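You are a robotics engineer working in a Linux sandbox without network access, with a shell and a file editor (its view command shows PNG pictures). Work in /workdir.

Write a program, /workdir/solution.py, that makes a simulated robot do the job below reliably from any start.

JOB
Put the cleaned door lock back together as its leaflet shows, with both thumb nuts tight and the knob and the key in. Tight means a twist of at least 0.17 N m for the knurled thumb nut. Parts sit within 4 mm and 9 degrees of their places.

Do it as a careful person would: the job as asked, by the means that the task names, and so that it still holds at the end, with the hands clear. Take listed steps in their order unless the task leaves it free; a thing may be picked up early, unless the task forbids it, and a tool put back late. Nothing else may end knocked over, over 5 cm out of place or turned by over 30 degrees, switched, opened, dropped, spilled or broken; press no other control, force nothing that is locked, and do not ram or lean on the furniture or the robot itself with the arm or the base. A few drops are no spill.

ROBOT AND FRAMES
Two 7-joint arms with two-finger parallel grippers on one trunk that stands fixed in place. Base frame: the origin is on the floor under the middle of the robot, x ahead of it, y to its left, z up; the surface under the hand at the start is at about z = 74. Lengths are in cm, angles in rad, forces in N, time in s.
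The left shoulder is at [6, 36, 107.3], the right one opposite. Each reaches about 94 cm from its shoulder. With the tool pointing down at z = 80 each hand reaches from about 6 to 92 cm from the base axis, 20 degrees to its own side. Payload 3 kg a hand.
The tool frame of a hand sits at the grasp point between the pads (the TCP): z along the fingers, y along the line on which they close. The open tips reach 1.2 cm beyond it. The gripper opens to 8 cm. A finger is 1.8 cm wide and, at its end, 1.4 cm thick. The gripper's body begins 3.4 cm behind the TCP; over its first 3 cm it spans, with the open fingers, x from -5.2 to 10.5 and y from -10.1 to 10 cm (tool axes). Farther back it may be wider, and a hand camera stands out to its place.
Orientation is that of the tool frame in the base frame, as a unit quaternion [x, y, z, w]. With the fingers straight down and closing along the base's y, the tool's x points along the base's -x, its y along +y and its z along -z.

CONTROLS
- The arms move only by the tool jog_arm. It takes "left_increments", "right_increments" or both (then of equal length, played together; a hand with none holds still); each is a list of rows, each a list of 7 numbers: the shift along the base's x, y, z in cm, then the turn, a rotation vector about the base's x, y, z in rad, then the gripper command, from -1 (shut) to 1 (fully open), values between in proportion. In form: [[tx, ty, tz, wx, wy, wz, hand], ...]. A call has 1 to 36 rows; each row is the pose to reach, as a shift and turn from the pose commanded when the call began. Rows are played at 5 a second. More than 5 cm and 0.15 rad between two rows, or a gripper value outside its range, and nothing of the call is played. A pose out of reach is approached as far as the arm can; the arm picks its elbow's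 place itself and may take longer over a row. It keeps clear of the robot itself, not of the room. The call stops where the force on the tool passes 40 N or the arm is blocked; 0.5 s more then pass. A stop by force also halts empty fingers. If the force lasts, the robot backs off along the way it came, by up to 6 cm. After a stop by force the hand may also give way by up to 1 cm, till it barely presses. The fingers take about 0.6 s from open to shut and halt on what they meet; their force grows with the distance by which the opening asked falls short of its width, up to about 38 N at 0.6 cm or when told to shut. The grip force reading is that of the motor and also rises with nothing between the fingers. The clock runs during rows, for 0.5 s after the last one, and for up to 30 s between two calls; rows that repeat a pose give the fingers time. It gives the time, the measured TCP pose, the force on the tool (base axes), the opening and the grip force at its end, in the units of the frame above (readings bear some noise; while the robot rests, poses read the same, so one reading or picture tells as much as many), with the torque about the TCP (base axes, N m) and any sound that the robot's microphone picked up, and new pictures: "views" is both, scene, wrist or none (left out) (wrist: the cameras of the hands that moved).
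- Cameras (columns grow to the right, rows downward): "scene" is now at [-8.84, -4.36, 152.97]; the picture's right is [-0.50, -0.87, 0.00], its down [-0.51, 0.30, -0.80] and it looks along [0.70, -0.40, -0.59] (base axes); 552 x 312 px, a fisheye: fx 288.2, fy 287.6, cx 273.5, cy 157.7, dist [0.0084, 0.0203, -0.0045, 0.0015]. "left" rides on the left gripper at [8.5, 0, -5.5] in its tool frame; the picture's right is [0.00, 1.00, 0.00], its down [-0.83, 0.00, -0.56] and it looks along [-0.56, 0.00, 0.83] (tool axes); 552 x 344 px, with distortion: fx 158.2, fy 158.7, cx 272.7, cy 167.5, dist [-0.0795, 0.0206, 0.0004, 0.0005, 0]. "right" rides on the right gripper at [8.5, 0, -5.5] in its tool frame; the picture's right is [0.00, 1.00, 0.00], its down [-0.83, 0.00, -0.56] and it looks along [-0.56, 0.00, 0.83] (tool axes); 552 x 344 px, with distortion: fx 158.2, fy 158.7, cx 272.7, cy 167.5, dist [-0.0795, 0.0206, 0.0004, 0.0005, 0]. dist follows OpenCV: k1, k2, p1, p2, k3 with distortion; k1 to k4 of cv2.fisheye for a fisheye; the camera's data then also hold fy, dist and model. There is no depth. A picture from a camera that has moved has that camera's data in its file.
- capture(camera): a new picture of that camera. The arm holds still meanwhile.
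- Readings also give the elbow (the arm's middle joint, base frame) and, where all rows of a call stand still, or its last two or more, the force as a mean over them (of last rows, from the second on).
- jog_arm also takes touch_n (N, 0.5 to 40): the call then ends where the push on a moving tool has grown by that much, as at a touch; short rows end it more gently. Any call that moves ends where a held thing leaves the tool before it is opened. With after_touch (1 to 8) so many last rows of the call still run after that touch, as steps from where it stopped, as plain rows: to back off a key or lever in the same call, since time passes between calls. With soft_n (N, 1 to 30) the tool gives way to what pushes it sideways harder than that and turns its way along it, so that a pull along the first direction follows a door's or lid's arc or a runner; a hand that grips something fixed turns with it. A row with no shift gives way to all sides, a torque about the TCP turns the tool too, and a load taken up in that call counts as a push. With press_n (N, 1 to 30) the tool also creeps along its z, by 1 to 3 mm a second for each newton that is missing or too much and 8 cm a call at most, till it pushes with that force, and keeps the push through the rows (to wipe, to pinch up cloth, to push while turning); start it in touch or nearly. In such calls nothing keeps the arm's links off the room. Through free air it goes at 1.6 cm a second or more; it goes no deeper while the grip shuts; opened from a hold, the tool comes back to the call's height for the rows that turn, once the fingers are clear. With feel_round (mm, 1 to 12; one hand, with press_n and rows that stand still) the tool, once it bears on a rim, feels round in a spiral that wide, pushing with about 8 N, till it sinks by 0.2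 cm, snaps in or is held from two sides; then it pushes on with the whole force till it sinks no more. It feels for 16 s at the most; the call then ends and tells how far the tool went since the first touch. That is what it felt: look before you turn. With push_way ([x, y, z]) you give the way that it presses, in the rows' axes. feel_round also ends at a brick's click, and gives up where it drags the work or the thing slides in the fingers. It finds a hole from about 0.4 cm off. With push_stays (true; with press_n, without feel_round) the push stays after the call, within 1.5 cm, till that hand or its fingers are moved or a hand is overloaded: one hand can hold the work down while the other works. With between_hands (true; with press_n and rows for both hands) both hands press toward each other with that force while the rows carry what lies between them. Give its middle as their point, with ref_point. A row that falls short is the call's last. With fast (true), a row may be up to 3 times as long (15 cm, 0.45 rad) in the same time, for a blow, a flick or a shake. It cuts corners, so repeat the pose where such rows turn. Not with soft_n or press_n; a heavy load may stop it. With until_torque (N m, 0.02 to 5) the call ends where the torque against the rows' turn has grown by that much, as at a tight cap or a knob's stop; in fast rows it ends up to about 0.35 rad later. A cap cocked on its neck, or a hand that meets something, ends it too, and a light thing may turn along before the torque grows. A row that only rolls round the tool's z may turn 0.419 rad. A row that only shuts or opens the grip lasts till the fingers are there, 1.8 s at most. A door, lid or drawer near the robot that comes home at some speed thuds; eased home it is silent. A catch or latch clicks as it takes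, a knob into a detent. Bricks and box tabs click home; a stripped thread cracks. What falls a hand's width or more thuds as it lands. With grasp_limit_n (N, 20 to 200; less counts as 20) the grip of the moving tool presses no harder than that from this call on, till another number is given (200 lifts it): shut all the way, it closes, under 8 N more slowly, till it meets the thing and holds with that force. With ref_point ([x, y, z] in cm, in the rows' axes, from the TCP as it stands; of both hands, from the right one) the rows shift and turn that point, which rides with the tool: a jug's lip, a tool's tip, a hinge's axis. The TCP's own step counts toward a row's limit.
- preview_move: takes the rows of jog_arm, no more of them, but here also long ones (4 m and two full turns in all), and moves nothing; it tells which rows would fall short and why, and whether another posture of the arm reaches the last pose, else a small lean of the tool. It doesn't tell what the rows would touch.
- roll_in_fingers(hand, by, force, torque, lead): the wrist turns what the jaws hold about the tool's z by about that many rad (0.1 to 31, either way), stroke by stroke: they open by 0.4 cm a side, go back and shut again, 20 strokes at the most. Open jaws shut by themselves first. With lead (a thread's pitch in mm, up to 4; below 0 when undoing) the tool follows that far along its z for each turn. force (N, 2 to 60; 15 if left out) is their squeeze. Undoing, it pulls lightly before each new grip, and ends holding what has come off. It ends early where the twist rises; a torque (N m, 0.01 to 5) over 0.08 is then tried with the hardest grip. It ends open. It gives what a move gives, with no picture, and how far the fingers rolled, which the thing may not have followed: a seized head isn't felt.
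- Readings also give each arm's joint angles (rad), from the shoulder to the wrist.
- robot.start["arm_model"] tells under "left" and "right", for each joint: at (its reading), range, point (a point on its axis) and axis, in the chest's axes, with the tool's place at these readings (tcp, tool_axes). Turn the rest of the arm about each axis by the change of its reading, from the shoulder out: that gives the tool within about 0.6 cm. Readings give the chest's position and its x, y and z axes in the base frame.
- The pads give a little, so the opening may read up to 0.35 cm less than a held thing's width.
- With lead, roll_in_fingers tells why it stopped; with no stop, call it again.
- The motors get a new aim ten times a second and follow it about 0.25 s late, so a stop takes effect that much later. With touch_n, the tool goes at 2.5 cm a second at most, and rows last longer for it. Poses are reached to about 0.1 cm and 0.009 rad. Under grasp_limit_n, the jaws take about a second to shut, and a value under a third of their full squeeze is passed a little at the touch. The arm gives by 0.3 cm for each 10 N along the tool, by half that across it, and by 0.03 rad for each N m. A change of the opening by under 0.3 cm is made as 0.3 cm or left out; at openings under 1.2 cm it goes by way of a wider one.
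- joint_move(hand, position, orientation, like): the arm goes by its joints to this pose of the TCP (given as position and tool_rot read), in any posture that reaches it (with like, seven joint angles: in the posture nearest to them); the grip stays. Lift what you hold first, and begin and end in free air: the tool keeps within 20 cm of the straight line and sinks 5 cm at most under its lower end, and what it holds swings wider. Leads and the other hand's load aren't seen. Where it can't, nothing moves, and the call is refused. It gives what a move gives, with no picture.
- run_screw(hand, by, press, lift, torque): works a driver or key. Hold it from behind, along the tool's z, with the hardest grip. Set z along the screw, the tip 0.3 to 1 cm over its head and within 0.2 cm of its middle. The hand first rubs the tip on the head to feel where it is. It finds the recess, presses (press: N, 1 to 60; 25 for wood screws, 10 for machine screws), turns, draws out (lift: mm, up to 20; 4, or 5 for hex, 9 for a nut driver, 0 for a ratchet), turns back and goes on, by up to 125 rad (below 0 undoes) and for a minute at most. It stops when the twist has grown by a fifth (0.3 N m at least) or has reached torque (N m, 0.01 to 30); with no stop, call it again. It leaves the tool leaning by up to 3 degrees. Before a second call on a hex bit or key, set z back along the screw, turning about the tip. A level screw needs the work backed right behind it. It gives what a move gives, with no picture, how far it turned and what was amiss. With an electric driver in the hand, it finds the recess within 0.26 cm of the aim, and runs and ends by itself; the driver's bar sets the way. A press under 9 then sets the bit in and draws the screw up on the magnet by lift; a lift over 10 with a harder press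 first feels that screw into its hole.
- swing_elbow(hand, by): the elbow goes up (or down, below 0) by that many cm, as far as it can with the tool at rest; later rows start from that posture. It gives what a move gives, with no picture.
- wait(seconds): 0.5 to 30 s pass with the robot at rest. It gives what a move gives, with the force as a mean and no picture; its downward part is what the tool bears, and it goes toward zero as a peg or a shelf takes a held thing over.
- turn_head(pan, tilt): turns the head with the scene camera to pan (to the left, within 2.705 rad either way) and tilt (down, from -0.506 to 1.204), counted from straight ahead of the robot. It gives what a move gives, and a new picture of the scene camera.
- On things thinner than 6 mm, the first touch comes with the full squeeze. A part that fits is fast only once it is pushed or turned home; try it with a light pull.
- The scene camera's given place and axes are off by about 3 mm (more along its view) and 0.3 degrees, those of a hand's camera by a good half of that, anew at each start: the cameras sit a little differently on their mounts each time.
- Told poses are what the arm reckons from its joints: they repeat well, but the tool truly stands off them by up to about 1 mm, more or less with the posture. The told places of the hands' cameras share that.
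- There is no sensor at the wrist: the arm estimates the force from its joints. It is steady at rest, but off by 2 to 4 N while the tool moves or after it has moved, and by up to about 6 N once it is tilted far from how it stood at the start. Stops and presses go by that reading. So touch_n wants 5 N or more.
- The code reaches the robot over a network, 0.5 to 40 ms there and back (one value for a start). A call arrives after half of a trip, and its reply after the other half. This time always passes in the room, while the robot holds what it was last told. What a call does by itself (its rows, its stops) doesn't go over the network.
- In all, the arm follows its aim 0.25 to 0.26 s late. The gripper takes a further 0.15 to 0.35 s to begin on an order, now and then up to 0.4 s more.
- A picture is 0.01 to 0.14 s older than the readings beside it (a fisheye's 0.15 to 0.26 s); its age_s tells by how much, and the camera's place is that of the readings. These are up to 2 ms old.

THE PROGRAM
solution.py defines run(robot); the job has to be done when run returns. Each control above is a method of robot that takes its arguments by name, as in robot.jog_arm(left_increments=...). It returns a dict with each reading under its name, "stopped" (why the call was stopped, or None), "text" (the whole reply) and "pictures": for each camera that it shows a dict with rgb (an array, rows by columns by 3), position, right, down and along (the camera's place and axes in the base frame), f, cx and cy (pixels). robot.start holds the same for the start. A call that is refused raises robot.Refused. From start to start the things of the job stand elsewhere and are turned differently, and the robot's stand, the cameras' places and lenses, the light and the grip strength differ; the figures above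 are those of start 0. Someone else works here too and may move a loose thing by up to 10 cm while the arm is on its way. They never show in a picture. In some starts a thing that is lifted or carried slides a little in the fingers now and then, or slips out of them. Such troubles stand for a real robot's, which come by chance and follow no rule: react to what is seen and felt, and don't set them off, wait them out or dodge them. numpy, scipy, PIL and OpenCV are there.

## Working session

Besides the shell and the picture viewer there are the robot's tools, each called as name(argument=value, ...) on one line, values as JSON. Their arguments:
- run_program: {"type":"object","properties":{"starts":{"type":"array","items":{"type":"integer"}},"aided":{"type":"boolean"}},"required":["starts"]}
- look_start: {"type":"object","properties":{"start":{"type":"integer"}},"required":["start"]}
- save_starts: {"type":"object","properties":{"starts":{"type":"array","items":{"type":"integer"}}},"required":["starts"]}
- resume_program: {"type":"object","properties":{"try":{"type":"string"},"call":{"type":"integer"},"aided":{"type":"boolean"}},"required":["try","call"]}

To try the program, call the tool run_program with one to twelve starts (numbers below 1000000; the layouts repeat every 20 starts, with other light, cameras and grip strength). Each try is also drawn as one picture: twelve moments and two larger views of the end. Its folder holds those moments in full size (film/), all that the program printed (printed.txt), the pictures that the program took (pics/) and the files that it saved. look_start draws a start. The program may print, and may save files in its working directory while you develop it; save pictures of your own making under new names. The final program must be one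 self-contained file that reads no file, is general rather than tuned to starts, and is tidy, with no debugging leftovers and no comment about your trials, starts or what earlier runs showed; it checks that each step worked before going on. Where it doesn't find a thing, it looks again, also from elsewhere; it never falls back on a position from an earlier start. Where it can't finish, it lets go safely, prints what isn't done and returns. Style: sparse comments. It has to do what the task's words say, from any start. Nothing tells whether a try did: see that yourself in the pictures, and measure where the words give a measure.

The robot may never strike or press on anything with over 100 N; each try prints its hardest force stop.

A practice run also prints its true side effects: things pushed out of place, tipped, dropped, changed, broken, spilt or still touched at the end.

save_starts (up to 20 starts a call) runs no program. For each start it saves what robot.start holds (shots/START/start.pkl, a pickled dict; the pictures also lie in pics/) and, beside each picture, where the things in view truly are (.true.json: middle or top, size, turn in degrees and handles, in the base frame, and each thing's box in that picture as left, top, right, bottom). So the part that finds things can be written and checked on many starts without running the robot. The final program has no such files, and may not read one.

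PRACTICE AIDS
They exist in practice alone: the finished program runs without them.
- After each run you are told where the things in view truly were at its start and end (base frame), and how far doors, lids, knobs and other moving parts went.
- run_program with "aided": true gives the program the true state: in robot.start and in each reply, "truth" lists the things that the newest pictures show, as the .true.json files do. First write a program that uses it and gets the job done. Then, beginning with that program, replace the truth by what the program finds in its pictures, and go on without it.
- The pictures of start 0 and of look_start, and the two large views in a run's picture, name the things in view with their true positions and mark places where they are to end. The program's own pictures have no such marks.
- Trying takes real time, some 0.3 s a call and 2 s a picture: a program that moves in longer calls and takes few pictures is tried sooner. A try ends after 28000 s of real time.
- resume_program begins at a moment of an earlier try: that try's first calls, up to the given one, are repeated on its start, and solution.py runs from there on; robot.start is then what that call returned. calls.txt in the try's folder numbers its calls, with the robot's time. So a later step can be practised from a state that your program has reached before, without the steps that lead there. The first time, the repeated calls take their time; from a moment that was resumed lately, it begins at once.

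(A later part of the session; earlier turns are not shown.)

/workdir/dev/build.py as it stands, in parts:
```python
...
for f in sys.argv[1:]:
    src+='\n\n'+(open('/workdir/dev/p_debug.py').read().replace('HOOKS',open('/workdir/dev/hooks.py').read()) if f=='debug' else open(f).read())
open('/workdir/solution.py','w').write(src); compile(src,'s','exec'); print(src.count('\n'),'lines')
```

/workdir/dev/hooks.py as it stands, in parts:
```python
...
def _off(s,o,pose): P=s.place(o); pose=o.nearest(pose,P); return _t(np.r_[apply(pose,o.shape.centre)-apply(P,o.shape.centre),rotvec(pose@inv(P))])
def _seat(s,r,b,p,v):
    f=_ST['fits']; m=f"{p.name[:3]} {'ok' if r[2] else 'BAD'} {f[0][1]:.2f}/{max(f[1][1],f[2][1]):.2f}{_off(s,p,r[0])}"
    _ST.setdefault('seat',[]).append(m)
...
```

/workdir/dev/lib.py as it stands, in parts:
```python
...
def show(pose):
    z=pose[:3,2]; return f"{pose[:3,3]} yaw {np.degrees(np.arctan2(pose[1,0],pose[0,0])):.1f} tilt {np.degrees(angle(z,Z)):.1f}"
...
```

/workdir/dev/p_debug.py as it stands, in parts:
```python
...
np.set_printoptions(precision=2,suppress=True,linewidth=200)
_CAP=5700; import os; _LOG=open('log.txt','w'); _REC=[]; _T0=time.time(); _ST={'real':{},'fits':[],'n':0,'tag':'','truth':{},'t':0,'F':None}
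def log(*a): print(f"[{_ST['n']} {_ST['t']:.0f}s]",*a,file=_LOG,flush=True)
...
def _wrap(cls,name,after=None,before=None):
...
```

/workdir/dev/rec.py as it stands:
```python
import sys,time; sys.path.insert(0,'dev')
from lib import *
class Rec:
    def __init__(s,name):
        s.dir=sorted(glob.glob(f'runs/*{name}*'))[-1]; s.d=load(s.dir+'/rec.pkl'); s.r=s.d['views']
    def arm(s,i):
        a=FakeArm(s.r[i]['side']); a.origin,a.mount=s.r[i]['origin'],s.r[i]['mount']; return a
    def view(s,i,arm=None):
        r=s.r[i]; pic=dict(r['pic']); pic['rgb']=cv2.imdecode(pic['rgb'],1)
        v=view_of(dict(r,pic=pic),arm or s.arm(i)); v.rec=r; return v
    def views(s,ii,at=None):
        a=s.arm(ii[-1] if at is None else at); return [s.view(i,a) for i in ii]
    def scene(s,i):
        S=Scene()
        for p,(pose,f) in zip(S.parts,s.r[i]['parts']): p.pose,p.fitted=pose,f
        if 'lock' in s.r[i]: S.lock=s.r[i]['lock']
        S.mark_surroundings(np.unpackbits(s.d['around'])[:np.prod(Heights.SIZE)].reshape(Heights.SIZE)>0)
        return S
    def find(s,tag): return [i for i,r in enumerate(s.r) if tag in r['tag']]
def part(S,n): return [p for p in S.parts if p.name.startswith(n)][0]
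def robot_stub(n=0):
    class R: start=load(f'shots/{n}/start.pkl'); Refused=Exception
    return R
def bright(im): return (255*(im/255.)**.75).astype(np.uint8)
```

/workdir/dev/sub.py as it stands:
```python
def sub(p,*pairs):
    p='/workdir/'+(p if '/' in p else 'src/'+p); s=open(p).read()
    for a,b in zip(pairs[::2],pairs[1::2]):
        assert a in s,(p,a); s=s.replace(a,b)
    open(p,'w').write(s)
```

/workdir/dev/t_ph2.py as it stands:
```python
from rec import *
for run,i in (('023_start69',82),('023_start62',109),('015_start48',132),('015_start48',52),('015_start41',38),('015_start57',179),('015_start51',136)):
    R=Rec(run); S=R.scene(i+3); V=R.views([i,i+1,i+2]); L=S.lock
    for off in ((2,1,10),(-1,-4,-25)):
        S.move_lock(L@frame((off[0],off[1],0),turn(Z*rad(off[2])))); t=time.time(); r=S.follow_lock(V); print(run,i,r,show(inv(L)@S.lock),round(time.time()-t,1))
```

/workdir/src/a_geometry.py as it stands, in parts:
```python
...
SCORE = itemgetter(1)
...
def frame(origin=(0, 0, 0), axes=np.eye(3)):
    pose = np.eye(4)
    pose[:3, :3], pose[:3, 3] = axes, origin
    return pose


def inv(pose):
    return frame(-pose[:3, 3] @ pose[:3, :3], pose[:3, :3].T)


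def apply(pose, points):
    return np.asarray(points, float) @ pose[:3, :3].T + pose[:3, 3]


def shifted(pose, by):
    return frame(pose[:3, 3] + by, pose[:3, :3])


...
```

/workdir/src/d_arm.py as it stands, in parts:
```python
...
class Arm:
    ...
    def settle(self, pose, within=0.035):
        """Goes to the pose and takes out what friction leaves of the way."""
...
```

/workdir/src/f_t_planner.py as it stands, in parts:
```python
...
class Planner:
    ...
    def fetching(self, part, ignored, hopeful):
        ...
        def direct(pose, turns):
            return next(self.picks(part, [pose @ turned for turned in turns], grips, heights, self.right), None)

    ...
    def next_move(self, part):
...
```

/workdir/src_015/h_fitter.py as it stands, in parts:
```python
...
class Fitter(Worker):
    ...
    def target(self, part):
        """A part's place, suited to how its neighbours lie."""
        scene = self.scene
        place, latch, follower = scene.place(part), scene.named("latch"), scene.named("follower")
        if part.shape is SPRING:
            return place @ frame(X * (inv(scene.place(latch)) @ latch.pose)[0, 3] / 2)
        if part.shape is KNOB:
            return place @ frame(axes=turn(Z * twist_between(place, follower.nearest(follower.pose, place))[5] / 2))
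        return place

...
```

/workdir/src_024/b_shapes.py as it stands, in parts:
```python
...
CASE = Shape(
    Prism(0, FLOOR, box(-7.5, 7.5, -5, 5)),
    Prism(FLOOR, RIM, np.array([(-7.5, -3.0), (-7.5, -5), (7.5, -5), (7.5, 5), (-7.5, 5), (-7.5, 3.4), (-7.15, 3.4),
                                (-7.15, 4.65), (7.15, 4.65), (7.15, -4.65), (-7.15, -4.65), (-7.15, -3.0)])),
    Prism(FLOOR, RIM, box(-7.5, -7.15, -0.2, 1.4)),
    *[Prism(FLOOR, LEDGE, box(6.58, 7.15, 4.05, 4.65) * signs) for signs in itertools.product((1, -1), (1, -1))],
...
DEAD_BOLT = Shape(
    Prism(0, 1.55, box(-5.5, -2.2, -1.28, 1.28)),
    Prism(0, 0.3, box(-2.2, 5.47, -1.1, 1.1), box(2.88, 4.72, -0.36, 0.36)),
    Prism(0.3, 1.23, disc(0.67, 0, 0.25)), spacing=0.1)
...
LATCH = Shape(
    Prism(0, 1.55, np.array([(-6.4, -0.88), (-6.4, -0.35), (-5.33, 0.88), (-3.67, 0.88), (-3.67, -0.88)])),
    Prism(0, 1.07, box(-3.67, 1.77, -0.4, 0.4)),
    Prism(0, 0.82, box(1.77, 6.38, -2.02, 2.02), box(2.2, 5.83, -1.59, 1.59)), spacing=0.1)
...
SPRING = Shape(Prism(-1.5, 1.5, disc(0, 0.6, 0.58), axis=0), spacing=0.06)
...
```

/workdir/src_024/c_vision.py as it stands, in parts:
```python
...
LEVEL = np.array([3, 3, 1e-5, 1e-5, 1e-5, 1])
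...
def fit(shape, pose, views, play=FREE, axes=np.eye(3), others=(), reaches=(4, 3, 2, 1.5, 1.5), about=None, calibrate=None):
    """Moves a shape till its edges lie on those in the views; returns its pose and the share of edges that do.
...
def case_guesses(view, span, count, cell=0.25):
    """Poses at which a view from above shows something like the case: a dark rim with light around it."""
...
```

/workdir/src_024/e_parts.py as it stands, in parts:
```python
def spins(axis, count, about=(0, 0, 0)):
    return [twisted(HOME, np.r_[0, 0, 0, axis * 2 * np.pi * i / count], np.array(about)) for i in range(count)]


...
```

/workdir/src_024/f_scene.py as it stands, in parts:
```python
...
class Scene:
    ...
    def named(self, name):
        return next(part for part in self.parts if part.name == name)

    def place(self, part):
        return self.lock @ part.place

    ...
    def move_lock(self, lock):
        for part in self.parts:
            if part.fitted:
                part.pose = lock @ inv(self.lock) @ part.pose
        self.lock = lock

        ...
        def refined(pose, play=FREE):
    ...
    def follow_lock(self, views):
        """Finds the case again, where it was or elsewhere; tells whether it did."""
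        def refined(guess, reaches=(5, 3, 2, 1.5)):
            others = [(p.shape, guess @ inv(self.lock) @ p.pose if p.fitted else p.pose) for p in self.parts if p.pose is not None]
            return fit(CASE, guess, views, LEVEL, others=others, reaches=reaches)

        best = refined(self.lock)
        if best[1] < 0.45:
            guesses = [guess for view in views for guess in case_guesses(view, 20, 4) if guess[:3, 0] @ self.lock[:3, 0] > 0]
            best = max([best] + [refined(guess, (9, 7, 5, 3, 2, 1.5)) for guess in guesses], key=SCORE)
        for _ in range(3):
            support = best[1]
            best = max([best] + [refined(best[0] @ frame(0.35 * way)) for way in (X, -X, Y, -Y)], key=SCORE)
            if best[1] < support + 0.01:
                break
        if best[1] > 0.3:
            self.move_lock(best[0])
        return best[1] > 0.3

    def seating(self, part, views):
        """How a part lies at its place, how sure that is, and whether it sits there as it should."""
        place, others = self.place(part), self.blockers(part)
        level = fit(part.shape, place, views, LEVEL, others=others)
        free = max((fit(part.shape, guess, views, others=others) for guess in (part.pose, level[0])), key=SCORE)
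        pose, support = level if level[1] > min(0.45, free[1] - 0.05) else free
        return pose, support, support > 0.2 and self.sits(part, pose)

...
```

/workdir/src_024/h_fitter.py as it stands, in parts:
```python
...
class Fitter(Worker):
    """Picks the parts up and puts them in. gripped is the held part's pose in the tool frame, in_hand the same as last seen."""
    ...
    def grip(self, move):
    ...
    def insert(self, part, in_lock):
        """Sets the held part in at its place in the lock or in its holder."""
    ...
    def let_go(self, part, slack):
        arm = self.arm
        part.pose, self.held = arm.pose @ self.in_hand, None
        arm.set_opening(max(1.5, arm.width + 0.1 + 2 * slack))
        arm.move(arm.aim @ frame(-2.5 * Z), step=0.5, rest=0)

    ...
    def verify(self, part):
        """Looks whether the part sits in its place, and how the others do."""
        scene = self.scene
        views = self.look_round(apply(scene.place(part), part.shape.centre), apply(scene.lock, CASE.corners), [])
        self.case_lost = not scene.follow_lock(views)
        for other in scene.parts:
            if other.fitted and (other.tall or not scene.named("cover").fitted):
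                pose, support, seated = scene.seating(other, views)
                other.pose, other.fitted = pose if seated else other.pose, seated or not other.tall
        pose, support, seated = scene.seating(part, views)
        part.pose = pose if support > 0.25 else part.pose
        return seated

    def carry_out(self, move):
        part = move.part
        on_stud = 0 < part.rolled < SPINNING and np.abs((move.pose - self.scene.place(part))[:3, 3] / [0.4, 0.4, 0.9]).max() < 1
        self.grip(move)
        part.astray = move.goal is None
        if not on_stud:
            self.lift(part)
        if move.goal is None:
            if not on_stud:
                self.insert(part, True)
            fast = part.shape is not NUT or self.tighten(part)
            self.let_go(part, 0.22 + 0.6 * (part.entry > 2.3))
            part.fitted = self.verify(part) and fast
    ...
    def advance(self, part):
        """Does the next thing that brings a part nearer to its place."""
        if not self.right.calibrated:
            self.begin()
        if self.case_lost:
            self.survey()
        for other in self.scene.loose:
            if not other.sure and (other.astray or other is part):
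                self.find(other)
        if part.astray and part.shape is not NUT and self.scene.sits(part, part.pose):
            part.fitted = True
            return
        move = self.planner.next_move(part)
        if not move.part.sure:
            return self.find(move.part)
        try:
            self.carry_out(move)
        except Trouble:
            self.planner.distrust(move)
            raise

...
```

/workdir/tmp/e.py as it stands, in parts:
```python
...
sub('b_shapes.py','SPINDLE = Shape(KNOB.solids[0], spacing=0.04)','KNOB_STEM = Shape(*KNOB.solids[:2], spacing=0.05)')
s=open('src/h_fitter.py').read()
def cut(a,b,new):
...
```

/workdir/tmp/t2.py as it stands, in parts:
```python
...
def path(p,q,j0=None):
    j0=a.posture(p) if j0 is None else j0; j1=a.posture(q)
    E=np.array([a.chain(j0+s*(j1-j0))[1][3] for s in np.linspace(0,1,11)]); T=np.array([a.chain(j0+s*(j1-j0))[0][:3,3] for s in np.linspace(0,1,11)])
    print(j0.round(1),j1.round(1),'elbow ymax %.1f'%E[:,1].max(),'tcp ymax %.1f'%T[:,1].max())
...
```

```bash
cd /workdir && cat > tmp/e2.py <<'EOF'
import sys; sys.path.insert(0,'dev')
from sub import sub
sub('f_scene.py',
'''            return fit(CASE, guess, views, LEVEL, others=others, reaches=reaches)
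''','''            lock, support = fit(CASE, guess, views, LEVEL, others=others, reaches=reaches)
            return lock, support - 0.04 * (lock[:3, 0] @ self.lock[:3, 0] < 0)
''',
'''for guess in case_guesses(view, 20, 4) if guess[:3, 0] @ self.lock[:3, 0] > 0]''','''for guess in case_guesses(view, 20, 4)]''',
'''        if best[1] > 0.3:
            self.move_lock(best[0])
        return best[1] > 0.3
''','''        if best[1] > 0.25:
            self.move_lock(best[0])
        return best[1] > 0.25
''',
'''        level = fit(part.shape, place, views, LEVEL, others=others)
''','''        starts = [place @ frame(along * X) for along in ((0, 0.35, -0.35) if part.shape in (LATCH, DEAD_BOLT) else (0,))]
        level = max((fit(part.shape, start, views, LEVEL, others=others) for start in starts), key=SCORE)
''')
sub('h_fitter.py',
'''        self.case_lost = not scene.follow_lock(views)
        for other in scene.parts:
            if other.fitted and (other.tall or not scene.named("cover").fitted):
                pose, support, seated = scene.seating(other, views)
                other.pose, other.fitted = pose if seated else other.pose, seated or not other.tall
        pose, support, seated = scene.seating(part, views)
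        part.pose = pose if support > 0.25 else part.pose
        return seated
''','''        self.case_lost = not scene.follow_lock(views)
        if self.case_lost:
            return False
        for other in scene.parts:
            if other.fitted and other is not part and (other.tall or not scene.named("cover").fitted):
                pose, support, seated = scene.seating(other, views)
                other.pose, other.fitted = pose if seated or support > 0.5 else other.pose, seated or not other.tall
        pose, support, seated = scene.seating(part, views)
        part.pose = pose if support > 0.25 else part.pose
        return seated

    def draw_latch(self):
        """Slides the latch out to its place if it lies so far in that the spring has no room behind it."""
        scene, latch = self.scene, self.scene.named("latch")
        if (inv(scene.place(latch)) @ latch.pose)[0, 3] > 0.17:
            move = self.planner.direct(latch)
            if move:
                self.grip(move)
                self.arm.settle(shifted(self.arm.aim, (scene.place(latch) - self.arm.pose @ self.in_hand)[:3, 3] * [1, 1, 0]))
                self.let_go(latch, 0.22)
''')
EOF
python tmp/e2.py; grep -n "spring" runs/024_start76/log.txt | head -20; grep -n "lat ok\|lat BAD" runs/024_start*/log.txt | sed 's/.*start\([0-9]*\).log.txt:\([0-9]*\).*\(lat [a-zA-Z]* [0-9./]*\[[^]]*\]\).*/\1 \3/' | awk '{printf "%s | ", $0} END {print ""}' | fold -w 200 | head -30
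```

```text
72:[259 457s] inspect v76 spring 0.81 [-0.84 14.31 -0.9 ] yaw -0.5 tilt 0.0 true-est [-0.07  0.08  0.07] yaw 0 tilt 0 
73:[259 457s] next_move right spring cost 3.5 open 4.0 lean 2 -> [-15.    -5.     0.01] yaw -90.0 tilt 0.0 
74:[266 474s] grip spring v79 0.44 w 2.94/3.0 F 24.5 hold [-.02 0 -.03] 
77:[286 521s] inspect v81 spring 0.76 [-15.05  -5.03  -0.  ] yaw 90.6 tilt 0.0 true-est [0.03 0.03 0.07] yaw -90 tilt 0 
78:[286 521s] next_move right spring cost 0.0 open 3.0 lean 0 -> lock 
79:[293 542s] grip spring v84 0.31 w 1.09/1.16 F 24.3 hold [-.01 0 -.04] 
86:[306 561s] insert TROUBLE the spring doesn't go in
89:[324 590s] inspect v88 spring 0.75 [  6.1  -11.09  -0.  ] yaw -150.7 tilt 0.0 true-est [-0.12  0.08  0.07] yaw 30 tilt 0 
90:[324 590s] next_move right spring cost 0.0 open 3.0 lean 0 -> lock 
91:[330 602s] grip spring v91 0.40 w 1.09/1.16 F 24.4 hold [.01 0 .03] 
98:[343 623s] insert TROUBLE the spring doesn't go in
101:[358 647s] inspect v95 spring 0.79 [  6.01 -11.08  -0.  ] yaw 150.3 tilt 0.0 true-est [-0.13  0.06  0.07] yaw -30 tilt 0 
102:[358 647s] next_move right spring cost 0.0 open 3.0 lean 0 -> lock 
103:[365 664s] grip spring v98 0.37 w 1.09/1.16 F 24.0 hold [.07 0 .03] 
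104:[367 666s] check_hold TROUBLE the spring has slid in the fingers
105:[367 666s] lift TROUBLE the spring has slid in the fingers
108:[384 692s] inspect v100 spring 0.78 [  5.96 -11.05  -0.  ] yaw 2.1 tilt 0.0 true-est [-0.09  0.03  0.07] yaw -180 tilt 0 
109:[384 692s] next_move right spring cost 0.8 open 3.0 lean 0 -> lock 
110:[390 704s] grip spring v103 0.37 w 1.09/1.16 F 24.1 hold [0 0 -.01] 
117:[404 722s] insert TROUBLE the spring doesn't go in
63 lat ok 0.51/0.52[.11 -.04 0] | 63 lat ok 0.42/0.48[.11 -.04 .08] | 63 lat ok 0.48/0.52[.11 -.02 0] | 63 lat ok 0.61/0.69[.05 -.03 0] | 63 lat ok 0.60/0.70[.10 0 0] | 63 lat ok 0.59/0.65[.08 -.04 0]
 | 63 lat ok 0.53/0.66[.05 -.03 0] | 64 lat ok 0.62/0.63[.10 -.03 0] | 64 lat ok 0.61/0.63[.11 -.03 0] | 64 lat ok 0.59/0.66[.10 -.03 0] | 64 lat ok 0.65/0.66[.10 -.02 0] | 65 lat ok 0.61/0.65[0 -.02 
0] | 65 lat ok 0.66/0.66[.04 -.02 0] | 65 lat ok 0.67/0.69[.04 -.02 0] | 65 lat ok 0.63/0.71[.03 -.03 0] | 66 lat ok 0.65/0.66[.06 .04 0] | 66 lat ok 0.64/0.64[.07 .05 0] | 66 lat ok 0.60/0.67[.06 .07
 0] | 66 lat ok 0.71/0.75[.13 .04 0] | 67 lat ok 0.55/0.57[.02 .04 0] | 67 lat ok 0.59/0.61[.01 .04 0] | 67 lat ok 0.61/0.61[.01 .04 0] | 67 lat ok 0.59/0.63[-.02 0 0] | 73 lat ok 0.37/0.59[-.15 .02 .
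16] | 73 lat ok 0.40/0.60[-.14 .02 .12] | 73 lat ok 0.40/0.64[-.14 .02 .17] | 73 lat ok 0.60/0.68[-.16 .01 0] | 74 lat ok 0.47/0.49[.01 .07 0] | 74 lat ok 0.48/0.50[.01 .05 0] | 74 lat ok 0.49/0.52[0 
.05 0] | 74 lat ok 0.54/0.60[-.01 -.01 0] | 76 lat ok 0.65/0.69[.14 -.04 0] | 76 lat ok 0.46/0.62[-.04 -.03 0] | 79 lat ok 0.45/0.66[-.10 .03 .16] | 79 lat ok 0.62/0.64[-.01 .05 0] | 79 lat ok 0.62/0.
66[-.01 .05 0] | 79 lat ok 0.71/0.74[-.02 -.01 0] | 
```

```bash
cd /workdir && cat > tmp/e3.py <<'EOF'
import sys; sys.path.insert(0,'dev')
from sub import sub
sub('h_fitter.py',
'''    def draw_latch(self):
        """Slides the latch out to its place if it lies so far in that the spring has no room behind it."""
        scene, latch = self.scene, self.scene.named("latch")
        if (inv(scene.place(latch)) @ latch.pose)[0, 3] > 0.17:
            move = self.planner.direct(latch)
            if move:
                self.grip(move)
                self.arm.settle(shifted(self.arm.aim, (scene.place(latch) - self.arm.pose @ self.in_hand)[:3, 3] * [1, 1, 0]))
                self.let_go(latch, 0.22)
''','''    def draw_latch(self, look):
        """Slides the latch out to its place if it lies so far in that the spring has no room behind it."""
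        scene, arm, latch = self.scene, self.right, self.scene.named("latch")
        if look:
            self.verify(latch)
        move = (inv(scene.place(latch)) @ latch.pose)[0, 3] > 0.17 and self.planner.fetching(latch, [], True)
        if move and move.goal is None:
            latch.pose = scene.place(latch)
            self.grip(move)
            arm.settle(shifted(arm.aim, (latch.pose - arm.pose @ self.in_hand)[:3, 3] * [1, 1, 0]))
            self.let_go(latch, 0.22)
            self.verify(latch)
''',
'''        move = self.planner.next_move(part)
        if not move.part.sure:''','''        if part.shape is SPRING:
            self.draw_latch(look=part.astray)
        move = self.planner.next_move(part)
        if not move.part.sure:''')
sub('dev/hooks.py','{f[0][1]:.2f}/{max(f[1][1],f[2][1]):.2f}','{max(x[1] for x in f[:-2]):.2f}/{max(x[1] for x in f[-2:]):.2f}')
sub('dev/p_debug.py','_CAP=5700','_CAP=4500')
EOF
python tmp/e3.py; cat > dev/t_seat.py <<'EOF'
from rec import *
R=Rec('024_start76'); S=R.scene(76); V=R.views([73,74,75])
for p in S.parts[:5]:
    pose,sup,ok=S.seating(p,V); print(p.name,show(inv(S.place(p))@pose),round(sup,2),ok)
R=Rec('024_start63'); S=R.scene(179); V=R.views([179,180,181]); t=time.time(); print(S.follow_lock(V),show(S.lock),time.time()-t)
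EOF
python dev/t_seat.py; python dev/t_ph2.py; cat dev/x_feel.py; cat dev/build.py
```

```text
dead bolt [ 0.168 -0.049 -0.   ] yaw 0.4 tilt 0.0 0.55 True
brass lever [-0.012 -0.015  0.   ] yaw -0.3 tilt 0.0 0.56 True
copper lever [-0.003 -0.074  0.   ] yaw 0.4 tilt 0.0 0.62 True
latch [ 0.375 -0.021  0.   ] yaw 0.1 tilt 0.0 0.59 False
follower [-0.004 -0.024  0.   ] yaw -0.0 tilt 0.0 0.55 True
True [ 4.868 -1.657  0.   ] yaw -1.0 tilt 0.0 9.465555906295776
023_start69 82 True [ 2.718 -0.798 -0.   ] yaw 2.1 tilt 0.0 10.9
023_start69 82 True [ 2.718 -0.798 -0.   ] yaw 2.1 tilt 0.0 11.2
023_start62 109 True [ 0.058 -0.001 -0.   ] yaw -0.0 tilt 0.0 10.2
023_start62 109 True [ 0.058 -0.001 -0.   ] yaw -0.0 tilt 0.0 10.3
015_start48 132 True [-0.001  0.001 -0.   ] yaw -0.0 tilt 0.0 10.5
015_start48 132 True [-0.001  0.001 -0.   ] yaw -0.0 tilt 0.0 10.0
015_start48 52 True [ 0.001  0.    -0.   ] yaw -0.0 tilt 0.0 10.8
015_start48 52 True [ 0.001  0.    -0.   ] yaw -0.0 tilt 0.0 11.4
015_start41 38 True [-0.023 -0.017  0.   ] yaw -0.2 tilt 0.0 12.1
015_start41 38 True [-0.023 -0.017  0.   ] yaw -0.2 tilt 0.0 11.2
015_start57 179 True [ 0.005 -0.    -0.   ] yaw 0.0 tilt 0.0 9.8
015_start57 179 True [ 0.005 -0.    -0.   ] yaw 0.0 tilt 0.0 10.2
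015_start51 136 True [-0. -0. -0.] yaw -0.0 tilt 0.0 11.1
015_start51 136 True [-0. -0. -0.] yaw -0.0 tilt 0.0 11.5
# harness: only some parts, with errors put into the aim
ONLY=('follower','spring','cover','first nut','key','knob'); ERR={'cover':(.2,-.15,1.),'first nut':(.25,.1,0),'key':(-.25,.2,0),'knob':(.2,.25,25),'spring':(0,0,0)}
_target=Fitter.target
def _tg(s,p):
    e=ERR.get(p.name,(0,0,0)); return _target(s,p)@frame((e[0],e[1],0),turn(Z*rad(e[2])))
Fitter.target=_tg
_install=Fitter.install
def _ins(s,p):
    if not s.right.calibrated: s.begin(); s.survey()
    for n in ('latch',)+ONLY: _install(s,s.scene.named(n))
    raise Trouble('test over')
Fitter.install=_ins
# usage: build.py [debug] [extra dev files appended]
import sys,glob
src=''.join(open(f).read() for f in sorted(glob.glob('/workdir/src/*.py')))
for f in sys.argv[1:]:
    src+='\n\n'+(open('/workdir/dev/p_debug.py').read().replace('HOOKS',open('/workdir/dev/hooks.py').read()) if f=='debug' else open(f).read())
open('/workdir/solution.py','w').write(src); compile(src,'s','exec'); print(src.count('\n'),'lines')
```

```bash
cd /workdir && ls tmp/scene*.pkl | sed 's/[^0-9]//g' | sort -n | tr '\n' ' '; nproc; (for g in "20 21 22 23 24" "25 26 27 28 29" "30 31 32 33 34" "36 37 38 39"; do python dev/tplan.py $g > tmp/plan_${g// /_}.txt 2>&1 & done; wait; cat tmp/plan_2*.txt tmp/plan_3*.txt)
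```

```text
20 21 22 23 24 25 26 27 28 29 30 31 32 33 34 36 37 38 39 2
20 dea bra cop lat:0.7 [r fol:0.2>[  3. -14.]] fol spr cov fir [r secL18:0.8>[  6. -11.]] sec key kno 17s
21 dea:0.4 bra cop [r lat:1.5>[  6. -11.]t12] lat:0.7 fol spr~L5:0.7 cov [r firL20:0.7>[  6. -14.]] fir sec key kno 14s
22 [r kno>[15.  3.]] dea bra:1.0 cop lat fol [r sprL7:2.6>[  6. -14.]] spr:1.2 cov fir sec key kno 16s
23 dea:0.6 bra cop lat:0.5 [r fol~L15:2.7>[  6. -11.]] fol [r kno>[15.  3.]] spr:1.3 cov fir sec key kno 12s
24 [r dea:1.0>[  6. -14.]] dea bra cop lat fol~:0.5 spr cov [r fir~L27:2.7>[  6. -14.]] fir sec key kno 13s
25 dea:0.5 bra cop lat:0.8 [l fol~~L22:15.6>[  6. -14.]t89] [r folL11:3.2>[  6. -14.]t24] fol [r kno>[15.  3.]] spr:1.2 cov fir~:0.5 [r sec~~L5:2.3>[  6. -11.]] sec key kno 23s
26 dea bra cop lat folL18:0.6 sprL24:0.8 cov fir [r secL10:0.3>[  6. -14.]] sec key knoL24:3.4 35s
27 [r dea:1.0>[-21. -14.]] dea bra:1.1 cop:1.0 [r kno>[15.  3.]] lat fol~~:1.8 spr:1.2 cov [r fir~L28:2.0>[  6. -11.]] fir sec key kno 16s
28 dea:0.2 bra cop lat [r folL24:0.8>[  6. -11.]] fol spr cov fir sec key [r kno:8.0>[-15.  -2.]t69] knoL45:3.2 16s
29 dea bra cop lat fol spr~~L5:2.0 cov fir sec key kno 6s
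30 dea bra:1.1 cop:1.0 lat fol~:0.5 spr cov fir sec~~:1.8 key kno 9s
31 dea bra cop lat:0.6 [r fol:0.5>[ -6. -11.]] fol spr~L5:0.7 cov fir~:0.5 [r secL24:1.9>[ -6. -11.]t12] sec key kno 14s
32 dea~~:1.9 bra:1.0 cop lat fol spr:1.2 cov [r firL14:0.5>[  6. -11.]] fir [r secL9:0.3>[  6. -14.]] sec key kno 31s
33 dea bra cop lat:0.7 fol [r spr~~L4:5.0>[-21.  -5.]] spr cov fir [r sec>[  6. -14.]] sec key kno 99s
34 [r kno>[15.  3.]] dea bra:1.0 cop lat fol~~:2.5 [r spr~L10:1.3>[ -0. -11.]] spr:1.2 cov [r firL12:1.0>[  3. -14.]] fir sec key kno 7s
36 dea bra cop lat:0.9 folL38:1.3 [r spr~:3.3>[-15.  -5.]] spr cov [r firL3:0.1>[  6. -14.]] fir [r secL9:0.6>[  3. -14.]] sec key kno 99s
37 dea bra cop lat fol spr:0.9 cov fir [r secL46:2.5>[-12. -14.]t12] sec key kno 6s
38 [r deaL15:0.6>[-15.  -5.]] dea bra cop lat fol~~:2.5 [r spr~:2.4>[  3. -14.]] spr cov fir~~:2.2 sec key kno 5s
39 dea~:1.2 bra cop lat fol spr~:1.0 cov [r firL3:0.1>[  6. -14.]] fir [r secL15:1.0>[  6. -11.]] sec key kno 22s
```

```bash
cd /workdir && cat > tmp/e4.py <<'EOF'
import sys; sys.path.insert(0,'dev')
from sub import sub
sub('f_scene.py',
'''            lock, support = fit(CASE, guess, views, LEVEL, others=others, reaches=reaches)
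            return lock, support - 0.04 * (lock[:3, 0] @ self.lock[:3, 0] < 0)
''','''            return fit(CASE, guess, views, LEVEL, others=others, reaches=reaches)

        def borne_out(lock):
            things = [(CASE, lock)] + [(part.shape, lock @ part.place) for part in self.parts if part.fitted]
            supports = [fit(*thing, views, LEVEL / 30, others=[other for other in things if other is not thing], reaches=(2, 1.5))[1]
                        for thing in things]
            print(np.round(supports,2))
            return sum(supports)
''',
'''for guess in case_guesses(view, 20, 4)]
            best = max([best] + [refined(guess, (9, 7, 5, 3, 2, 1.5)) for guess in guesses], key=SCORE)
''','''for guess in case_guesses(view, 20, 4) if guess[:3, 0] @ self.lock[:3, 0] > 0]
            best = max([best] + [refined(guess, (9, 7, 5, 3, 2, 1.5)) for guess in guesses], key=SCORE)
''',
'''        if best[1] > 0.25:
            self.move_lock(best[0])
''','''        if best[1] > 0.25:
            far = np.abs(apply(best[0], CASE.corners) - apply(self.lock, CASE.corners)).max() > 2
            self.move_lock(max((best[0] @ spin for spin in spins(Z, 2)), key=borne_out) if far else best[0])
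''')
EOF
python tmp/e4.py; python dev/t_seat.py | tail -3; python dev/t_ph2.py | head -24
```

```text
[0.33 0.03 0.   0.   0.09 0.02 0.   0.23 0.09 0.1  0.14]
[0.36 0.51 0.37 0.06 0.58 0.53 0.26 0.28 0.44 0.49 0.08]
True [ 4.868 -1.657  0.   ] yaw 179.0 tilt 0.0 6.479297637939453
[0.54 0.5  0.5  0.   0.5 ]
[0.49 0.1  0.   0.27 0.36]
023_start69 82 True [ 2.718 -0.798 -0.   ] yaw 2.1 tilt 0.0 7.2
[0.54 0.5  0.5  0.   0.5 ]
[0.49 0.1  0.   0.27 0.36]
023_start69 82 True [ 2.718 -0.798 -0.   ] yaw 2.1 tilt 0.0 7.1
[0.57 0.62 0.46 0.   0.49]
[0.52 0.13 0.   0.5  0.33]
023_start62 109 True [ 0.058 -0.001 -0.   ] yaw -0.0 tilt 0.0 6.6
[0.57 0.62 0.46 0.   0.49]
[0.52 0.13 0.   0.5  0.33]
023_start62 109 True [ 0.058 -0.001 -0.   ] yaw -0.0 tilt 0.0 6.4
[0.56 0.54 0.   0.   0.67 0.63 0.   0.44 0.51]
[0.54 0.14 0.   0.   0.4  0.02 0.38 0.33 0.04]
015_start48 132 True [-0.001  0.001 -0.   ] yaw -0.0 tilt 0.0 7.5
[0.56 0.54 0.   0.   0.67 0.63 0.   0.44 0.51]
[0.54 0.14 0.   0.   0.4  0.02 0.38 0.33 0.04]
015_start48 132 True [-0.001  0.001 -0.   ] yaw -0.0 tilt 0.0 6.7
[0.59 0.55 0.51 0.67]
[0.39 0.09 0.08 0.09]
015_start48 52 True [ 0.001  0.    -0.   ] yaw -0.0 tilt 0.0 6.8
[0.59 0.55 0.51 0.67]
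[0.39 0.09 0.08 0.09]
015_start48 52 True [ 0.001  0.    -0.   ] yaw -0.0 tilt 0.0 6.6
```

```bash
cd /workdir && python - <<'EOF'
import sys; sys.path.insert(0,'dev')
from sub import sub
sub('f_scene.py','''            supports = [fit(*thing, views, LEVEL / 30, others=[other for other in things if other is not thing], reaches=(2, 1.5))[1]
                        for thing in things]
            print(np.round(supports,2))
            return sum(supports)
''','''            return sum(fit(*thing, views, LEVEL / 30, others=[other for other in things if other is not thing])[1] for thing in things)
''')
EOF
python dev/t_seat.py | tail -1
cat > dev/x_latch.py <<'EOF'
# harness: the latch is set too far in at one start
if os.getcwd().endswith('start89'):
    _target=Fitter.target
    Fitter.target=lambda s,p:_target(s,p)@frame((.22*(p.shape is LATCH),0,0))
_wrap(Fitter,'draw_latch',lambda s,r,b,look:f"look {look} {_off(s.scene,s.scene.named('latch'),s.scene.named('latch').pose)}")
EOF
python dev/build.py debug dev/x_latch.py
```

```text
True [ 4.868 -1.657  0.   ] yaw 179.0 tilt 0.0 8.275826692581177
2043 lines
```

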